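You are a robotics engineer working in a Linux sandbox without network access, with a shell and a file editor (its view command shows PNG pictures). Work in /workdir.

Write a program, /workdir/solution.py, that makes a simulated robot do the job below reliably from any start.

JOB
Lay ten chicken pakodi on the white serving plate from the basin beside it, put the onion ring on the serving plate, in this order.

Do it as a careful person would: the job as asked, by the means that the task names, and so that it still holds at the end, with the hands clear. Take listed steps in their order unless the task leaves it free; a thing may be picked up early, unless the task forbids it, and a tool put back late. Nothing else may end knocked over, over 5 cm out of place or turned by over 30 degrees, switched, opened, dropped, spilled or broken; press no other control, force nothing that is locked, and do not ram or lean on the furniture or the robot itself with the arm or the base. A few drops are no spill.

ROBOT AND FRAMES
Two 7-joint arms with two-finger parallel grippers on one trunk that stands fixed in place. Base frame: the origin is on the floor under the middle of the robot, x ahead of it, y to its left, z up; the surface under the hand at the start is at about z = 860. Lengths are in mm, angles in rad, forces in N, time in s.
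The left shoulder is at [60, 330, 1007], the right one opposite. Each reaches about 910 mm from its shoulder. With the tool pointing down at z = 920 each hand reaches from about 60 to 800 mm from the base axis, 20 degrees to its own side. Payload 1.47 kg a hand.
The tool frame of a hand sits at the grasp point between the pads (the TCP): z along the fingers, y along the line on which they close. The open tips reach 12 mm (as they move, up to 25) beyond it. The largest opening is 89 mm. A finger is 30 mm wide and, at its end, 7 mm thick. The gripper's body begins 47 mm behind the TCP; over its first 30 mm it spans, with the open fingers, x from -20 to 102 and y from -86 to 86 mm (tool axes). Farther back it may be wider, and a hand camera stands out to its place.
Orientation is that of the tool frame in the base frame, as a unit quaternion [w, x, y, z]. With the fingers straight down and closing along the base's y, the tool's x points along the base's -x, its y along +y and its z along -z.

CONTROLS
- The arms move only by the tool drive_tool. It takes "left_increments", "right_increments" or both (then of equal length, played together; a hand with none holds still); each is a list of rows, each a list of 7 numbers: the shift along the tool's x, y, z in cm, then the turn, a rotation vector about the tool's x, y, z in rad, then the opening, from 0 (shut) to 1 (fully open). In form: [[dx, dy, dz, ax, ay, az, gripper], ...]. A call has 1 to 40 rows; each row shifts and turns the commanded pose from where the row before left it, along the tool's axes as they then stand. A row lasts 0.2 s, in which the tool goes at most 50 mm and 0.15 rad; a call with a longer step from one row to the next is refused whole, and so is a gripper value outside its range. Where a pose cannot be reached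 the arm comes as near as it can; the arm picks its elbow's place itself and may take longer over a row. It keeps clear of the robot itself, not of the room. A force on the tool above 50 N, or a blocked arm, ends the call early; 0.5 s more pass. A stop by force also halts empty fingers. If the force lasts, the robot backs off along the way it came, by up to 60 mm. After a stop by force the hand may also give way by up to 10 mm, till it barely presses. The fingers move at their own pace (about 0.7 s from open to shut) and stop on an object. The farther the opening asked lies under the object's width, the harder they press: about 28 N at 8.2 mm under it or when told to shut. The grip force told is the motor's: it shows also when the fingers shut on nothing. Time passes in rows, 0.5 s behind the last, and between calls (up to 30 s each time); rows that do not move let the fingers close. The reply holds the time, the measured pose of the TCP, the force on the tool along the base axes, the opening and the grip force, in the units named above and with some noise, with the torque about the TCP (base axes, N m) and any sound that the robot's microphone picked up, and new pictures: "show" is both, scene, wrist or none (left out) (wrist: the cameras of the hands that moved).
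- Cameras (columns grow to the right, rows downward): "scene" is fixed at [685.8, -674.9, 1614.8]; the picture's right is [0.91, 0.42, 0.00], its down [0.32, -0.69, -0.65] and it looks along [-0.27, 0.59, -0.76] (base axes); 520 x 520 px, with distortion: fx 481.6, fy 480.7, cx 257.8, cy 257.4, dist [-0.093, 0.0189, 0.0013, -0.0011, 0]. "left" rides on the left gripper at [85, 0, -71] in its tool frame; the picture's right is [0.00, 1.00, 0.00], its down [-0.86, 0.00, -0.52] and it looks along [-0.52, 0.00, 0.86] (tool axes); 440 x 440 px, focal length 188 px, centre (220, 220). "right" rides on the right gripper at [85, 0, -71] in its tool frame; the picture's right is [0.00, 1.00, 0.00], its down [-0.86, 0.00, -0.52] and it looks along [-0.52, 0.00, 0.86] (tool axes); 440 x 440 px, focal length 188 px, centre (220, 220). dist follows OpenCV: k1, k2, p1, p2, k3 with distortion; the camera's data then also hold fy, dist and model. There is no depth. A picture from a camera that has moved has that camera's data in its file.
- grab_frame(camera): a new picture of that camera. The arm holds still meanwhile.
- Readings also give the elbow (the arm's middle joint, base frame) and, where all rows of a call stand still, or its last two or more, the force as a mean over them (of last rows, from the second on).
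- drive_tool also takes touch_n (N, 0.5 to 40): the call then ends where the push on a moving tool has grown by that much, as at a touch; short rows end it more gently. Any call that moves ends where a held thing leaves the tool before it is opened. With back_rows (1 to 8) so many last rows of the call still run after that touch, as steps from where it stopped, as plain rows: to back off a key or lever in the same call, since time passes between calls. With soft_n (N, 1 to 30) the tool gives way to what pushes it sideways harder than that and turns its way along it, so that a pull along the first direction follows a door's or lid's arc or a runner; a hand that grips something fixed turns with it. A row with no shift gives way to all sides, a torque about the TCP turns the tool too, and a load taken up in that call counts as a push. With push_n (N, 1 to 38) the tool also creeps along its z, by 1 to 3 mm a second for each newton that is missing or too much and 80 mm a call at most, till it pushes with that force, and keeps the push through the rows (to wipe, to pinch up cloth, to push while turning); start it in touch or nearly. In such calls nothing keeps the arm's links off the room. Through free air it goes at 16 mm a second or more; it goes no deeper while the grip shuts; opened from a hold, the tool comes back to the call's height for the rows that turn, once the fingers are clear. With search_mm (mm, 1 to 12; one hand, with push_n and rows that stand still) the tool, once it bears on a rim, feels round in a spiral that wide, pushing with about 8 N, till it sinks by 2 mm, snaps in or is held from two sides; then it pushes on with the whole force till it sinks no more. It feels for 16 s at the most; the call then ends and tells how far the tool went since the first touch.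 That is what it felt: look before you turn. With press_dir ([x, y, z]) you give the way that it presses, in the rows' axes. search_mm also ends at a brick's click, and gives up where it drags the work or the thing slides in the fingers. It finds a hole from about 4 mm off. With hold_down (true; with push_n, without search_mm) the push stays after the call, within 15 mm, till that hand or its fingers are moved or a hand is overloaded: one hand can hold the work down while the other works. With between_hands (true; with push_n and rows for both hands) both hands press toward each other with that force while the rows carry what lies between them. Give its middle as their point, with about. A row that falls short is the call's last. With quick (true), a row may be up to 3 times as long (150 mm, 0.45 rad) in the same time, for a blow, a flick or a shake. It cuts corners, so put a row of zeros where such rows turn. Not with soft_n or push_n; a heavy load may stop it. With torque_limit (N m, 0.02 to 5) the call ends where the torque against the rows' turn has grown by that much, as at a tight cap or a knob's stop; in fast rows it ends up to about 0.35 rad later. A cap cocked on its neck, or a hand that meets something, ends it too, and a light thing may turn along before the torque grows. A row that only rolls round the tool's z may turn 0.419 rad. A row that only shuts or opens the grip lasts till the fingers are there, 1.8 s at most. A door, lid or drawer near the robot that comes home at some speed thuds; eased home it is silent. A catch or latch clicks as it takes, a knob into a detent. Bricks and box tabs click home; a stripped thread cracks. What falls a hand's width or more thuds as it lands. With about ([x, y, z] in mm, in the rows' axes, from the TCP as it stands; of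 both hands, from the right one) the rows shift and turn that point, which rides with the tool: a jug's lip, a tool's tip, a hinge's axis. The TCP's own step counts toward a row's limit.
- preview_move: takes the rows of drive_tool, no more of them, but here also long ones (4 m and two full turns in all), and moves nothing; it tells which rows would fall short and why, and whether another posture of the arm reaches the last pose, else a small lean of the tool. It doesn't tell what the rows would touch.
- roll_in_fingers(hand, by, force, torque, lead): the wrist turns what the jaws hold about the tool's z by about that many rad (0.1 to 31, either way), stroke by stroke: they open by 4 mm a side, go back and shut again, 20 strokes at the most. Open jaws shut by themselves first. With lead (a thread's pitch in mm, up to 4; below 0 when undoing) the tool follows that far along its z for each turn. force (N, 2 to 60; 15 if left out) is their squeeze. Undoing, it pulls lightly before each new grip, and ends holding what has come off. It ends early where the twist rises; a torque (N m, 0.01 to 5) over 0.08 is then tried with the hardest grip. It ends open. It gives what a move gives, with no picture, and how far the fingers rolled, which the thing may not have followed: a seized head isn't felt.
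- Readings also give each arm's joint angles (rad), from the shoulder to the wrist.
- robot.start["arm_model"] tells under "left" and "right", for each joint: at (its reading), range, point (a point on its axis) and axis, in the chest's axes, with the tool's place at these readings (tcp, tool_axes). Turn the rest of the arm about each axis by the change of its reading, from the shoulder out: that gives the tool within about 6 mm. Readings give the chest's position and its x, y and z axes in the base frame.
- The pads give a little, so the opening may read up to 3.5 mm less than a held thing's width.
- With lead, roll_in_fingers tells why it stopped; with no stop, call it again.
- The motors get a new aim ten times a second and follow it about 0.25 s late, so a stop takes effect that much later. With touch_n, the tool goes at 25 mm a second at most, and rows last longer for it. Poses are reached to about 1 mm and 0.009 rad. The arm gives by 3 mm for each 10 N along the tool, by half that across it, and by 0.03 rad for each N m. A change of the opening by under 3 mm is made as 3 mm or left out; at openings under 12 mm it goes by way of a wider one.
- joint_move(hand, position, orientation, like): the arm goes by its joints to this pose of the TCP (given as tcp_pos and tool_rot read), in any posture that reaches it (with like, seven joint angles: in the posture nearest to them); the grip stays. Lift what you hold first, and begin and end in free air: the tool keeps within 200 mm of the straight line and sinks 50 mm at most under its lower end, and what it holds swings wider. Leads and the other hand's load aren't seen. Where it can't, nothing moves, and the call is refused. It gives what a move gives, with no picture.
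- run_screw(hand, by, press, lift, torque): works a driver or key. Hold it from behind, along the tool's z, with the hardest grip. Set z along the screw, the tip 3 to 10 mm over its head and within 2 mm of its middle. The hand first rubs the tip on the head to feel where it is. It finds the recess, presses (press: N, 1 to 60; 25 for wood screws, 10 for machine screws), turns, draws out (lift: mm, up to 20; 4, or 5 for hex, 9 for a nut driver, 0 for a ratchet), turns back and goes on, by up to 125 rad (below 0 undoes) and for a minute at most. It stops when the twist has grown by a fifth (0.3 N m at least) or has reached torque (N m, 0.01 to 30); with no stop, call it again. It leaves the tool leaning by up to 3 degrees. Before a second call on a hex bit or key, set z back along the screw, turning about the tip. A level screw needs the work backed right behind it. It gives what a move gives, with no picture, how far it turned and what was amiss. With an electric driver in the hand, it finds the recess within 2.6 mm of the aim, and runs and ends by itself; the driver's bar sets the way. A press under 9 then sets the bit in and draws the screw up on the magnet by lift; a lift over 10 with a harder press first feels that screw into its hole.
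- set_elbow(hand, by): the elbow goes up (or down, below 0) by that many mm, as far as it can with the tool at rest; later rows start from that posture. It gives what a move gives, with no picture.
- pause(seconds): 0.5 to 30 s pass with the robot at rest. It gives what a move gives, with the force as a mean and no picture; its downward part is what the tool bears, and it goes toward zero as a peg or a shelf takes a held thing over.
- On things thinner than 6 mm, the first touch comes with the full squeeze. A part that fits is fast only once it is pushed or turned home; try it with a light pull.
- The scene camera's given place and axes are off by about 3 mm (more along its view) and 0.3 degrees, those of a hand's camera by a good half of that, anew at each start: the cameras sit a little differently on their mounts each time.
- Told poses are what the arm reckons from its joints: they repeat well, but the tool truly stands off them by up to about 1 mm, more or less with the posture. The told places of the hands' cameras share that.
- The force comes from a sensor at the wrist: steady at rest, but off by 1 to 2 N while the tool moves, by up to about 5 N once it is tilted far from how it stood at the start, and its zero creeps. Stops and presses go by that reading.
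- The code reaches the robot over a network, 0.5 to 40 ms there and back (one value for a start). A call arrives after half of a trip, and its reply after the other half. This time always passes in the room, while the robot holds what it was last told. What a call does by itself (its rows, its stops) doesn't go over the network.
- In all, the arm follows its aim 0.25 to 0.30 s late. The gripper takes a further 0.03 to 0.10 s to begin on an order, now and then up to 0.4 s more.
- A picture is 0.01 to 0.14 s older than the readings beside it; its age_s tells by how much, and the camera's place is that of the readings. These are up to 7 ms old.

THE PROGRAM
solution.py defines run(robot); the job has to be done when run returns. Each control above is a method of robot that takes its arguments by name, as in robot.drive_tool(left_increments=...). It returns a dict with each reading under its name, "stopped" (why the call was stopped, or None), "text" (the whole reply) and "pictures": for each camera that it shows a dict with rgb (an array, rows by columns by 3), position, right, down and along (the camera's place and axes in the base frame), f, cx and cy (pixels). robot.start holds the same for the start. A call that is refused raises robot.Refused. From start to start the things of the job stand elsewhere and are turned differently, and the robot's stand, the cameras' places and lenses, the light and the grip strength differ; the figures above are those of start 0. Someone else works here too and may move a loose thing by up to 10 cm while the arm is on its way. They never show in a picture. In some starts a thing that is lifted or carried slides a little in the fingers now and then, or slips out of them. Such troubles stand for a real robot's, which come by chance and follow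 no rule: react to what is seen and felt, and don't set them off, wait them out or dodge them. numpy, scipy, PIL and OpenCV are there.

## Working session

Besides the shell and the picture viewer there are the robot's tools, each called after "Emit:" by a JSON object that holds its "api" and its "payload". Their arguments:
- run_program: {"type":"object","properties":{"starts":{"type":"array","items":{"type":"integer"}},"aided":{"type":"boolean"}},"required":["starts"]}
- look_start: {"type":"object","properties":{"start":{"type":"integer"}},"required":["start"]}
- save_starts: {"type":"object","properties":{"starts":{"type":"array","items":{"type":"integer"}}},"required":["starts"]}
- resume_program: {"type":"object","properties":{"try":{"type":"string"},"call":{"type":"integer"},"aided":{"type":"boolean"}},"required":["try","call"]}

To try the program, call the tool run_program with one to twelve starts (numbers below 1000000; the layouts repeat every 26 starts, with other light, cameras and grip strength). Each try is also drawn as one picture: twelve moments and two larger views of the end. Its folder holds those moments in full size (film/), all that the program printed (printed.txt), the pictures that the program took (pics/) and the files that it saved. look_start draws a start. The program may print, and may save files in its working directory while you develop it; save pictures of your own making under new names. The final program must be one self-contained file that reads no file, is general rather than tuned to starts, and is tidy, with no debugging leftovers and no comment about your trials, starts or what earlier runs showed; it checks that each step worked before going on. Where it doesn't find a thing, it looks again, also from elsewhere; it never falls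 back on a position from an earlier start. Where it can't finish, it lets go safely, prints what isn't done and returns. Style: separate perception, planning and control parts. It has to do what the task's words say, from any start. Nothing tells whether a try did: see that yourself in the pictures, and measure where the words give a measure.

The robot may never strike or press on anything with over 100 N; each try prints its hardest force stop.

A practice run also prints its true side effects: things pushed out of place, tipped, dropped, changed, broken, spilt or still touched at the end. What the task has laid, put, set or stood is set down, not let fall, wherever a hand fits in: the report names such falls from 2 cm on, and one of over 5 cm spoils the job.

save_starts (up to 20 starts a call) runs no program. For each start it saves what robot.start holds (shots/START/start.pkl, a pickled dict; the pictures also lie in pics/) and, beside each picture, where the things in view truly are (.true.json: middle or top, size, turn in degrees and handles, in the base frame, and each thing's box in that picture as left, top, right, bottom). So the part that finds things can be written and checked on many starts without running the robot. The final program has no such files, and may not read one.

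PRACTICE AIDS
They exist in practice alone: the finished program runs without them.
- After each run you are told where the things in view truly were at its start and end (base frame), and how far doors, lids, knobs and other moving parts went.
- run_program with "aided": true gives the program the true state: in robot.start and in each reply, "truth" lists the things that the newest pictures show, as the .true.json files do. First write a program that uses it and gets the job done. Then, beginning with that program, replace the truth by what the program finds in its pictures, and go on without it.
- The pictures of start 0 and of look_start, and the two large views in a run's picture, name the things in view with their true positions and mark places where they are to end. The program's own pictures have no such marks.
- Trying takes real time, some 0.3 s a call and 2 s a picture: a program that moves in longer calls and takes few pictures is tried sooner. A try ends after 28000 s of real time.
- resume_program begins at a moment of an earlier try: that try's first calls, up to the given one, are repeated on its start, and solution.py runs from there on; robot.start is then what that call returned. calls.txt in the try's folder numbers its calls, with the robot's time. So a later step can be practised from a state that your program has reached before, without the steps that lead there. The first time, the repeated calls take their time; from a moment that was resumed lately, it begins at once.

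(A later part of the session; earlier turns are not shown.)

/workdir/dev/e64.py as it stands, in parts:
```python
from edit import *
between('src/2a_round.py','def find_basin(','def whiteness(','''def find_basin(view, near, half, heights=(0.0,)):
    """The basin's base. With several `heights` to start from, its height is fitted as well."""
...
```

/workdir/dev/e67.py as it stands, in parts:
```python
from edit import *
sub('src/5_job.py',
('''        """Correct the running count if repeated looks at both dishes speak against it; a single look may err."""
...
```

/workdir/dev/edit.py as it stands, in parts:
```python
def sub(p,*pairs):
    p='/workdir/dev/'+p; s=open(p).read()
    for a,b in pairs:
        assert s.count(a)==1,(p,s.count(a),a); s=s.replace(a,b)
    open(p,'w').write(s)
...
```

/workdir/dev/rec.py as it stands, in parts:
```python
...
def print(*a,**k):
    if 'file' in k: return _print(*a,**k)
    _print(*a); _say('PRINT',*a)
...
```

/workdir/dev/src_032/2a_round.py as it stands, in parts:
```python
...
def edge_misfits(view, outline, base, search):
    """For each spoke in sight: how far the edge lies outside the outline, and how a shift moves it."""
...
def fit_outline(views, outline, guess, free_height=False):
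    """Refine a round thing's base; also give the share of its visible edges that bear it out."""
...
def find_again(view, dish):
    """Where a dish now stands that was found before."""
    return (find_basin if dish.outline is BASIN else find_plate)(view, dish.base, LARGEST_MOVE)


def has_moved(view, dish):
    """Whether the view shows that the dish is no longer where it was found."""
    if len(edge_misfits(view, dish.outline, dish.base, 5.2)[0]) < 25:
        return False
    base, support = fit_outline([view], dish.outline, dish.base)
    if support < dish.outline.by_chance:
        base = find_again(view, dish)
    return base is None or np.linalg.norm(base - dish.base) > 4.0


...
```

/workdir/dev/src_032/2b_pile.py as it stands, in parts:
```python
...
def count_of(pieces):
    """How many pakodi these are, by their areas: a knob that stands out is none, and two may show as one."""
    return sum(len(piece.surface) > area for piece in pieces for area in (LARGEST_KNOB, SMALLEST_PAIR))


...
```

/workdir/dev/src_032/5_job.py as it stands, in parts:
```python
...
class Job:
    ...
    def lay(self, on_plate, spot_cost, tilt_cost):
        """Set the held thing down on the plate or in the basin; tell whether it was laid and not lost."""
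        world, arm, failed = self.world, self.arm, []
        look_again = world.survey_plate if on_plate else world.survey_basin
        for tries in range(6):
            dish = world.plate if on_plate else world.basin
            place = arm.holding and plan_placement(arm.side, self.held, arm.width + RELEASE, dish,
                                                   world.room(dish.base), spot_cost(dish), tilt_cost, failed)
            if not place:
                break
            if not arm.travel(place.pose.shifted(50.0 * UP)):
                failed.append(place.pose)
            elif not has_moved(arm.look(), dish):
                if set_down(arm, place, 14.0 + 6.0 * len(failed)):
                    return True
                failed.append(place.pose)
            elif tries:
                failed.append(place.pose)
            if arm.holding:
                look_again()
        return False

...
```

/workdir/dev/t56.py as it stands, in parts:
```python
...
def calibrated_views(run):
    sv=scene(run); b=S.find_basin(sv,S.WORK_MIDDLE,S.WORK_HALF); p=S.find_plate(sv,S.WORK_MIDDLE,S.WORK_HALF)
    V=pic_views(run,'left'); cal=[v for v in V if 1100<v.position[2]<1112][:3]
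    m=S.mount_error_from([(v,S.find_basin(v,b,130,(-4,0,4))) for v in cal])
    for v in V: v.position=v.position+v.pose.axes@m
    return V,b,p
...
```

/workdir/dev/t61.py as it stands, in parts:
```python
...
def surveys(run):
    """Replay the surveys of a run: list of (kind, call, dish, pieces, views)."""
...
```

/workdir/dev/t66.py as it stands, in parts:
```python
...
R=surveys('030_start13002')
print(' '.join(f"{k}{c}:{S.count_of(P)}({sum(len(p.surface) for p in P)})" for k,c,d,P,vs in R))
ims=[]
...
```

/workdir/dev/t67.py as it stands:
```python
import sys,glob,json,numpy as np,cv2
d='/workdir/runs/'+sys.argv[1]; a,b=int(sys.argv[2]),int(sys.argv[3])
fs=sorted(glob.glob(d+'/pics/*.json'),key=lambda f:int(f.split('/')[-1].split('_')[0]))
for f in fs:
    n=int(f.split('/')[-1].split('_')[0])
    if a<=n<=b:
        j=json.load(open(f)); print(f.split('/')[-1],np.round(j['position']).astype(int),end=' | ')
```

View /workdir/dev/o.png

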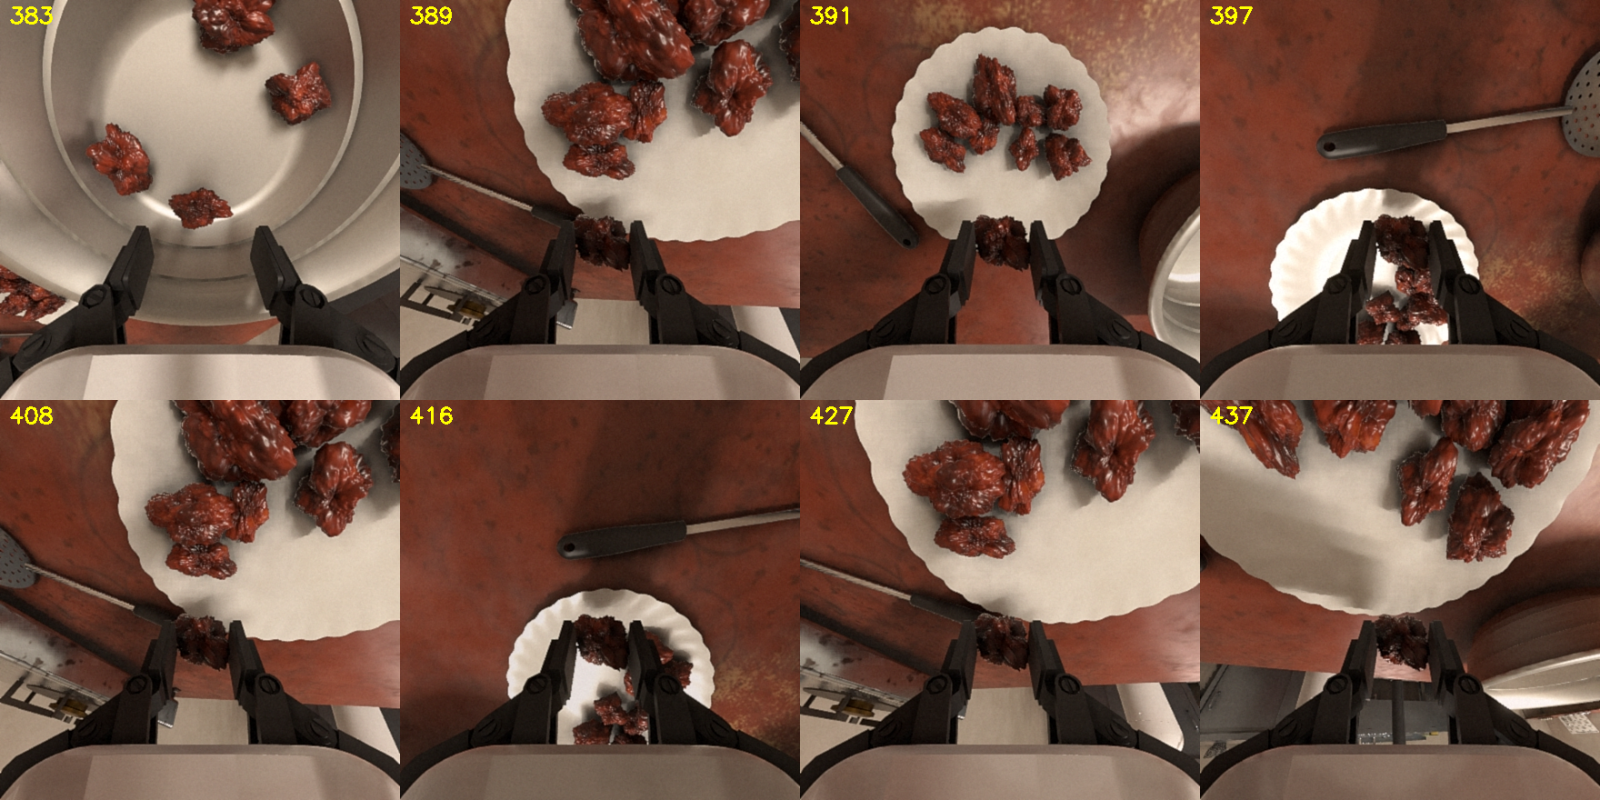

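```bash
cd /workdir && cat > solution.py <<'E'
def run(robot):
    print(robot.start["text"][:1500])
E
cat dev/t56.py | head -40; cat dev/t46.py | head -30
```

```text
from t53 import *
rng=np.random.default_rng(0)
def calibrated_views(run):
    sv=scene(run); b=S.find_basin(sv,S.WORK_MIDDLE,S.WORK_HALF); p=S.find_plate(sv,S.WORK_MIDDLE,S.WORK_HALF)
    V=pic_views(run,'left'); cal=[v for v in V if 1100<v.position[2]<1112][:3]
    m=S.mount_error_from([(v,S.find_basin(v,b,130,(-4,0,4))) for v in cal])
    for v in V: v.position=v.position+v.pose.axes@m
    return V,b,p
def work(run):
    V,b,p=calibrated_views(run); D={'b':S.Dish.basin(b),'p':S.Dish.plate(p)}; rows=[]
    for v in V[3:]:
        for k,d in D.items():
            dist=d.distance(v.position)
            if 1060<v.position[2]<1072 and dist<(15 if k=='b' else 30):
                base=S.find_again(v,d)
                if base is not None: D[k]=S.replace(d,base=base)
            elif dist<(70 if k=='b' else 150) and rng.random()<0.25:
                close=v.position[2]<1060
                for off in (0,8,15,30,60,100):
                    e=S.replace(d,base=d.base+S.at_height(off*S.direction(rng.uniform(0,7)),0))
                    n=len(S.edge_misfits(v,e.outline,e.base,5.2)[0])
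                    base,sup=S.fit_outline([v],e.outline,e.base)
                    rows.append((k=='p',close,off,n,sup,np.linalg.norm(base-e.base),S.has_moved(v,e)))
    return rows
if __name__=='__main__':
    runs=[r for r in sorted(os.listdir('/workdir/runs')) if r[:3] in('020','021','025')]
    with Pool(2) as P: A=np.array(sum(P.map(work,runs),[]),float)
    pickle.dump(A,open('moved.pkl','wb'))
    for pl in (0,1):
      for cl in (0,1):
        for off in (0,8,15,30,60,100):
            m=(A[:,0]==pl)&(A[:,1]==cl)&(A[:,2]==off)
            if m.any(): print('plate' if pl else 'basin','close' if cl else 'survey',off,m.sum(),'unseen %.2f'%(A[m,3]<25).mean(),'moved %.2f'%A[m,6].mean(),'sup',np.percentile(A[m,4],(1,10,50,90,99)).round(2))
import sys,glob,json; sys.path.insert(0,'/workdir/dev')
from lib import *
def pic_views(run,side='left'):
    out=[]
    for f in sorted(glob.glob(f'/workdir/runs/{run}/pics/*{side}.json'),key=lambda f:int(f.split('/')[-1].split('_')[0]))[1:]:
        j=json.load(open(f)); j['rgb']=cv2.imread(f[:-4]+'png')[...,::-1]
        cam=np.column_stack([j['right'],j['down'],j['along']]); c=np.array([[0,1,0],[-0.857,0,-0.515],[-0.515,0,0.857]]).T
        ax=Rotation.from_matrix(cam@c.T).as_matrix(); P=S.Pose.from_axes(np.array(j['position'])-ax@S.CAMERA_IN_TOOL,ax,0)
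        v=S.View(j,P,S.hand_parts(88.9)); v.call=int(f.split('/')[-1].split('_')[0]); out.append(v)
    return out
if __name__=='__main__':
    V=pic_views('025_start7823'); b=np.array([615,15,860.])
    for v in V[-22:]:
        r=S.find_basin(v,b,130); 
        if r is not None: b=r
        f=S.fit_outline([v],S.BASIN,b); g=S.fit_outline([v],S.BASIN_RIM,b)
        print(v.call,v.position.round(),None if r is None else r[:2].round(1),f[0][:2].round(1),'%.2f'%f[1],'rim %.2f'%g[1])
    cv2.imwrite('dev/o.png',np.hstack([v.rgb[:360,30:410] for v in V[-4:]]).astype(np.uint8)[...,::-1])
```

Emit:
{"api": "resume_program", "payload": {"try": "033_start18209", "call": 358}}

```text
start 18209: the program ran to its end; ended at 602 s after 0 calls; force stops 0; side effects: pakodi is still touched; picture: runs/034_start18209/film.png
truly, at the start (base frame, mm): serving plate middle [620.0, 350.0, 871.0], turned -90.0 degrees; chicken pakodi middle [606.0, 40.0, 877.0], turned 43.0 degrees; chicken pakodi middle [549.0, 121.0, 875.0], turned -157.0 degrees; chicken pakodi middle [498.0, 49.0, 875.0], turned -50.0 degrees; chicken pakodi middle [580.0, 95.0, 876.0], turned 156.0 degrees; chicken pakodi middle [499.0, 115.0, 876.0], turned -117.0 degrees; chicken pakodi middle [551.0, 40.0, 873.0], turned -8.0 degrees; chicken pakodi middle [536.0, 148.0, 885.0], turned -156.0 degrees; chicken pakodi middle [508.0, 15.0, 879.0], turned 1.0 degrees; chicken pakodi middle [584.0, 61.0, 883.0], turned 55.0 degrees; chicken pakodi middle [524.0, 57.0, 875.0], turned 61.0 degrees; chicken pakodi middle [577.0, 7.0, 880.0], turned 21.0 degrees; chicken pakodi middle [602.0, 121.0, 883.0], turned 135.0 degrees; onion ring middle [549.0, -292.0, 887.0], turned -98.0 degrees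; pakodi basin middle [549.0, 76.0, 904.0], turned -88.0 degrees; onion slice middle [616.0, -198.0, 882.0], turned -142.0 degrees
truly, at the end (base frame, mm): serving plate middle [621.0, 354.0, 871.0], turned -89.0 degrees; chicken pakodi middle [675.0, 301.0, 885.0], turned -141.0 degrees; chicken pakodi middle [630.0, 413.0, 878.0], turned -144.0 degrees; chicken pakodi middle [670.0, 329.0, 876.0], turned 56.0 degrees; chicken pakodi middle [634.0, 292.0, 879.0], turned -141.0 degrees; chicken pakodi middle [687.0, 361.0, 881.0], turned -158.0 degrees; chicken pakodi middle [634.0, 331.0, 874.0], turned 11.0 degrees; chicken pakodi middle [603.0, 434.0, 904.0], turned 24.0 degrees; chicken pakodi middle [507.0, 19.0, 879.0], turned 1.0 degrees; chicken pakodi middle [665.0, 402.0, 885.0], turned -118.0 degrees; chicken pakodi middle [646.0, 372.0, 876.0], turned -28.0 degrees; chicken pakodi middle [567.0, 11.0, 877.0], turned 22.0 degrees; chicken pakodi middle [594.0, 126.0, 882.0], turned 129.0 degrees; onion ring middle [549.0, -292.0, 887.0], turned -98.0 degrees; skimmer middle [650.0, 565.0, 869.0], turned 35.0 degrees; left table drawer middle [429.0, 460.0, 743.0], slid to 0.0 (shut 0.0, open 330.0)
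truly, parts that move: middle table drawer slides from 0 (shut) to 330 (open) mm: 0 at the start, 0 to 0 on the way, 0 at the end; left table drawer slides from 0 (shut) to 330 (open) mm: 0 at the start, 0 to 0 on the way, 0 at the end
clock: 601.8
left_tcp_pos: [602.7, 431.7, 935.7]
left_tool_rot: [-0.111, 0.516, 0.841, 0.118]
left_force: [0.4, 0.6, 0.5]
left_wrist_torque: [-0.16, 0.02, 0.03]
left_width: 38.0
left_gripper_force: 25.8
left_joint angles: [-0.07, 0.332, 0.009, 1.721, -0.356, 1.162, 2.135]
left_elbow: [205.0, 340.1, 1266.9]
right_tcp_pos: [289.7, -379.7, 1150.1]
right_tool_rot: [0.001, 1.0, 0.0, 0.002]
right_force: [0.3, 0.2, 0.6]
right_wrist_torque: [-0.02, 0.03, 0.01]
right_width: 88.7
right_gripper_force: 0.0
right_joint angles: [-0.202, -0.759, -0.005, 2.14, -0.003, 1.758, -0.208]
right_elbow: [-100.2, -296.9, 1256.1]
left joints allow a turn about the tool's z of: [5.411, -0.873]
chest position: [0.1, 0.1, 1007.1]
chest axes: [[1.0, 0.0, 0.0], [0.0, 1.0, 0.0], [0.0, 0.0, 1.0]]
stopped in row 6 (left hand): the force on the tool changed by as much as was asked; the commanded pose now lies on the row's line, as far along as the tool got
```

Emit:
{"api": "resume_program", "payload": {"try": "033_start18209", "call": 386}}

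```text
start 18209: the program ran to its end; ended at 639 s after 0 calls; force stops 0; side effects: pakodi is still touched; picture: runs/035_start18209/film.png
truly, at the start (base frame, mm): serving plate middle [620.0, 350.0, 871.0], turned -90.0 degrees; chicken pakodi middle [606.0, 40.0, 877.0], turned 43.0 degrees; chicken pakodi middle [549.0, 121.0, 875.0], turned -157.0 degrees; chicken pakodi middle [498.0, 49.0, 875.0], turned -50.0 degrees; chicken pakodi middle [580.0, 95.0, 876.0], turned 156.0 degrees; chicken pakodi middle [499.0, 115.0, 876.0], turned -117.0 degrees; chicken pakodi middle [551.0, 40.0, 873.0], turned -8.0 degrees; chicken pakodi middle [536.0, 148.0, 885.0], turned -156.0 degrees; chicken pakodi middle [508.0, 15.0, 879.0], turned 1.0 degrees; chicken pakodi middle [584.0, 61.0, 883.0], turned 55.0 degrees; chicken pakodi middle [524.0, 57.0, 875.0], turned 61.0 degrees; chicken pakodi middle [577.0, 7.0, 880.0], turned 21.0 degrees; chicken pakodi middle [602.0, 121.0, 883.0], turned 135.0 degrees; onion ring middle [549.0, -292.0, 887.0], turned -98.0 degrees; pakodi basin middle [549.0, 76.0, 904.0], turned -88.0 degrees; onion slice middle [616.0, -198.0, 882.0], turned -142.0 degrees
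truly, at the end (base frame, mm): serving plate middle [621.0, 354.0, 871.0], turned -90.0 degrees; chicken pakodi middle [675.0, 301.0, 885.0], turned -141.0 degrees; chicken pakodi middle [630.0, 413.0, 878.0], turned -144.0 degrees; chicken pakodi middle [669.0, 329.0, 876.0], turned 56.0 degrees; chicken pakodi middle [633.0, 292.0, 879.0], turned -141.0 degrees; chicken pakodi middle [687.0, 361.0, 881.0], turned -158.0 degrees; chicken pakodi middle [633.0, 331.0, 874.0], turned 11.0 degrees; chicken pakodi middle [571.0, 425.0, 905.0], turned -82.0 degrees; chicken pakodi middle [507.0, 19.0, 879.0], turned 1.0 degrees; chicken pakodi middle [665.0, 402.0, 885.0], turned -118.0 degrees; chicken pakodi middle [646.0, 372.0, 876.0], turned -28.0 degrees; chicken pakodi middle [567.0, 11.0, 877.0], turned 22.0 degrees; chicken pakodi middle [594.0, 126.0, 882.0], turned 129.0 degrees; onion ring middle [549.0, -292.0, 887.0], turned -98.0 degrees; skimmer middle [650.0, 565.0, 869.0], turned 35.0 degrees; pakodi basin middle [547.0, 80.0, 904.0], turned -87.0 degrees
clock: 638.9
left_tcp_pos: [583.3, 411.8, 931.5]
left_tool_rot: [-0.104, 0.949, -0.268, -0.127]
left_force: [0.2, 0.1, 0.9]
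left_wrist_torque: [-0.12, -0.02, 0.03]
left_width: 38.0
left_gripper_force: 25.8
left_joint angles: [-0.246, 0.375, 0.248, 1.658, -0.372, 1.33, -0.429]
left_elbow: [213.0, 355.1, 1260.9]
right_tcp_pos: [289.7, -379.7, 1150.1]
right_tool_rot: [0.001, 1.0, 0.0, 0.002]
right_force: [0.5, 0.0, 0.6]
right_wrist_torque: [0.01, 0.07, 0.01]
right_width: 88.7
right_gripper_force: 0.0
right_joint angles: [-0.202, -0.759, -0.005, 2.14, -0.005, 1.758, -0.208]
right_elbow: [-100.2, -296.9, 1256.1]
left joints allow a turn about the tool's z of: [2.793, -3.665]
chest position: [0.1, 0.1, 1007.1]
chest axes: [[1.0, 0.0, 0.0], [0.0, 1.0, 0.0], [0.0, 0.0, 1.0]]
stopped in row 6 (left hand): the force on the tool changed by as much as was asked; the commanded pose now lies on the row's line, as far along as the tool got
```

```bash
cd /workdir && cp dev/final_032.py solution.py
```

```text
(no output)
```

```bash
cd /workdir && cat > dev/t69.py <<'E'
from t61 import *
R=surveys('033_start18209'); V,b,p=calibrated_views('033_start18209')
for c in (389,397,408,416,427,437):
    v=[v for v in V if v.call==c][0]; d=[r for r in R if r[0]=='p' and r[1]<c][-1][2]
    base,sup=S.fit_outline([v],d.outline,d.base); print(c,d.base.round(1),(base-d.base).round(1),round(sup,2),len(S.edge_misfits(v,d.outline,d.base,5.2)[0]),S.has_moved(v,d),S.find_again(v,d))
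for run in ('033_start18202','032_start15625'):
    R=surveys(run); print(run,' '.join(f"{k}{c}:{S.count_of(P)}({sum(len(p.surface) for p in P)})" for k,c,d,P,vs in R))
E
cd dev && python t69.py; cd ..; python dev/t67.py 033_start18202 335 415; echo; python dev/t67.py 032_start15625 275 310
```

```text
389 [619.7 353.8 860. ] [-0.8  3.6  0. ] 0.96 43 False None
397 [620.9 354.1 860. ] [-1.2  0.8  0. ] 0.95 36 False None
408 [620.7 353.9 860. ] [-1.9  3.2  0. ] 0.91 43 False None
416 [620.7 354.1 860. ] [0. 0. 0.] 0.0 24 False None
427 [620.6 354.  860. ] [-2.   2.7  0. ] 1.0 45 False [618.52833503 356.77002711 860.        ]
437 [620.4 354.2 860. ] [-3.4 -1.4  0. ] 1.0 46 False [616.9789869 352.8030363 860.       ]
033_start18202 p15:0(0) b22:12(13846) b40:12(14065) b58:12(13932) p84:1(557) b91:11(13612) p115:2(1123) b122:10(13006) p145:3(2046) b151:9(11725) b168:9(11796) b184:9(11746) p207:4(3682) b213:8(10325) b229:8(10276) b246:8(10229) p268:5(4467) b274:7(9528) p295:6(5481) b302:6(8399) b318:6(8301) b334:6(7990) b350:6(7898) p375:7(6713) b381:5(6954) p397:7(6683) b434:5(6820) p461:8(8075) b467:4(5766) b483:4(5646) p504:10(10058) b510:4(3811) p533:11(11488) p549:11(11140) b555:2(2589) p586:10(11139)
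032_start15625 p15:0(0) b21:12(13899) b43:12(14003) p68:1(566) b75:11(13366) p99:2(1189) b106:10(12750) p130:3(2100) b136:9(11852) b154:9(11872) p177:4(3774) b183:8(10408) b200:8(10024) p222:5(4883) b228:7(8884) p250:6(6261) b256:6(7725) p278:7(7226) b284:5(6823) p300:8(8610) b306:4(5264) b323:4(4952) p344:9(9705) b350:3(3971) b366:3(3778) p387:10(11653) b393:2(2120) p425:9(11835) p433:9(11683)
336_left.json [ 631   64 1067] | 338_left.json [ 599    5 1066] | 340_left.json [ 669    6 1067] | 342_left.json [ 664   28 1056] | 350_left.json [ 632   26 1066] | 352_left.json [ 631   66 1066] | 354_left.json [ 599    6 1066] | 356_left.json [ 667    6 1066] | 358_left.json [ 624  -33 1024] | 365_left.json [ 708  276 1016] | 371_left.json [ 644  300 1067] | 373_left.json [ 625  337 1067] | 375_left.json [ 644  301 1067] | 377_left.json [ 625  335 1067] | 379_left.json [ 622  267 1067] | 381_left.json [ 633   27 1066] | 383_left.json [ 630   65 1067] | 385_left.json [ 599    6 1066] | 387_left.json [ 669    8 1066] | 390_left.json [ 724   92 1022] | 397_left.json [ 644  300 1068] | 399_left.json [ 624  335 1067] | 401_left.json [ 621  268 1067] | 403_left.json [ 622  226 1068] | 405_left.json [ 608  263 1067] | 407_left.json [ 597  196 1066] | 409_left.json [ 696  282 1067] | 411_left.json [ 677  315 1066] | 413_left.json [ 673  250 1066] | 415_left.json [ 544  274 1068] | 
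278_left.json [ 659  352 1066] | 280_left.json [ 638  387 1067] | 282_left.json [ 641  316 1067] | 284_left.json [ 650   68 1066] | 286_left.json [ 647  108 1067] | 288_left.json [ 618   45 1066] | 290_left.json [ 688   52 1066] | 292_left.json [ 652   54 1033] | 300_left.json [ 660  352 1066] | 302_left.json [ 638  386 1066] | 304_left.json [ 642  317 1067] | 306_left.json [ 650   70 1066] | 308_left.json [ 646  109 1067] | 
```

```bash
cd /workdir/dev && cat > e68.py <<'E'
from edit import *
sub('src/2a_round.py',("np.linalg.norm(base - dish.base) > 4.0","np.linalg.norm(base - dish.base) > 2.8 + dish.outline.tolerance"))
sub('src/5_job.py',('''        for tries in range(6):
            dish = world.plate''','''        for tries in range(9):
            dish = world.plate'''))
E
python e68.py; cd /workdir; cat dev/src/*.py > solution.py; diff solution.py dev/final_032.py; awk 'length>120' solution.py; python -c "import ast;ast.parse(open('solution.py').read())" && cp solution.py dev/final_036.py
```

```text
466c466
<     return base is None or np.linalg.norm(base - dish.base) > 2.8 + dish.outline.tolerance
---
>     return base is None or np.linalg.norm(base - dish.base) > 4.0
1506c1506
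<         for tries in range(9):
---
>         for tries in range(6):
```

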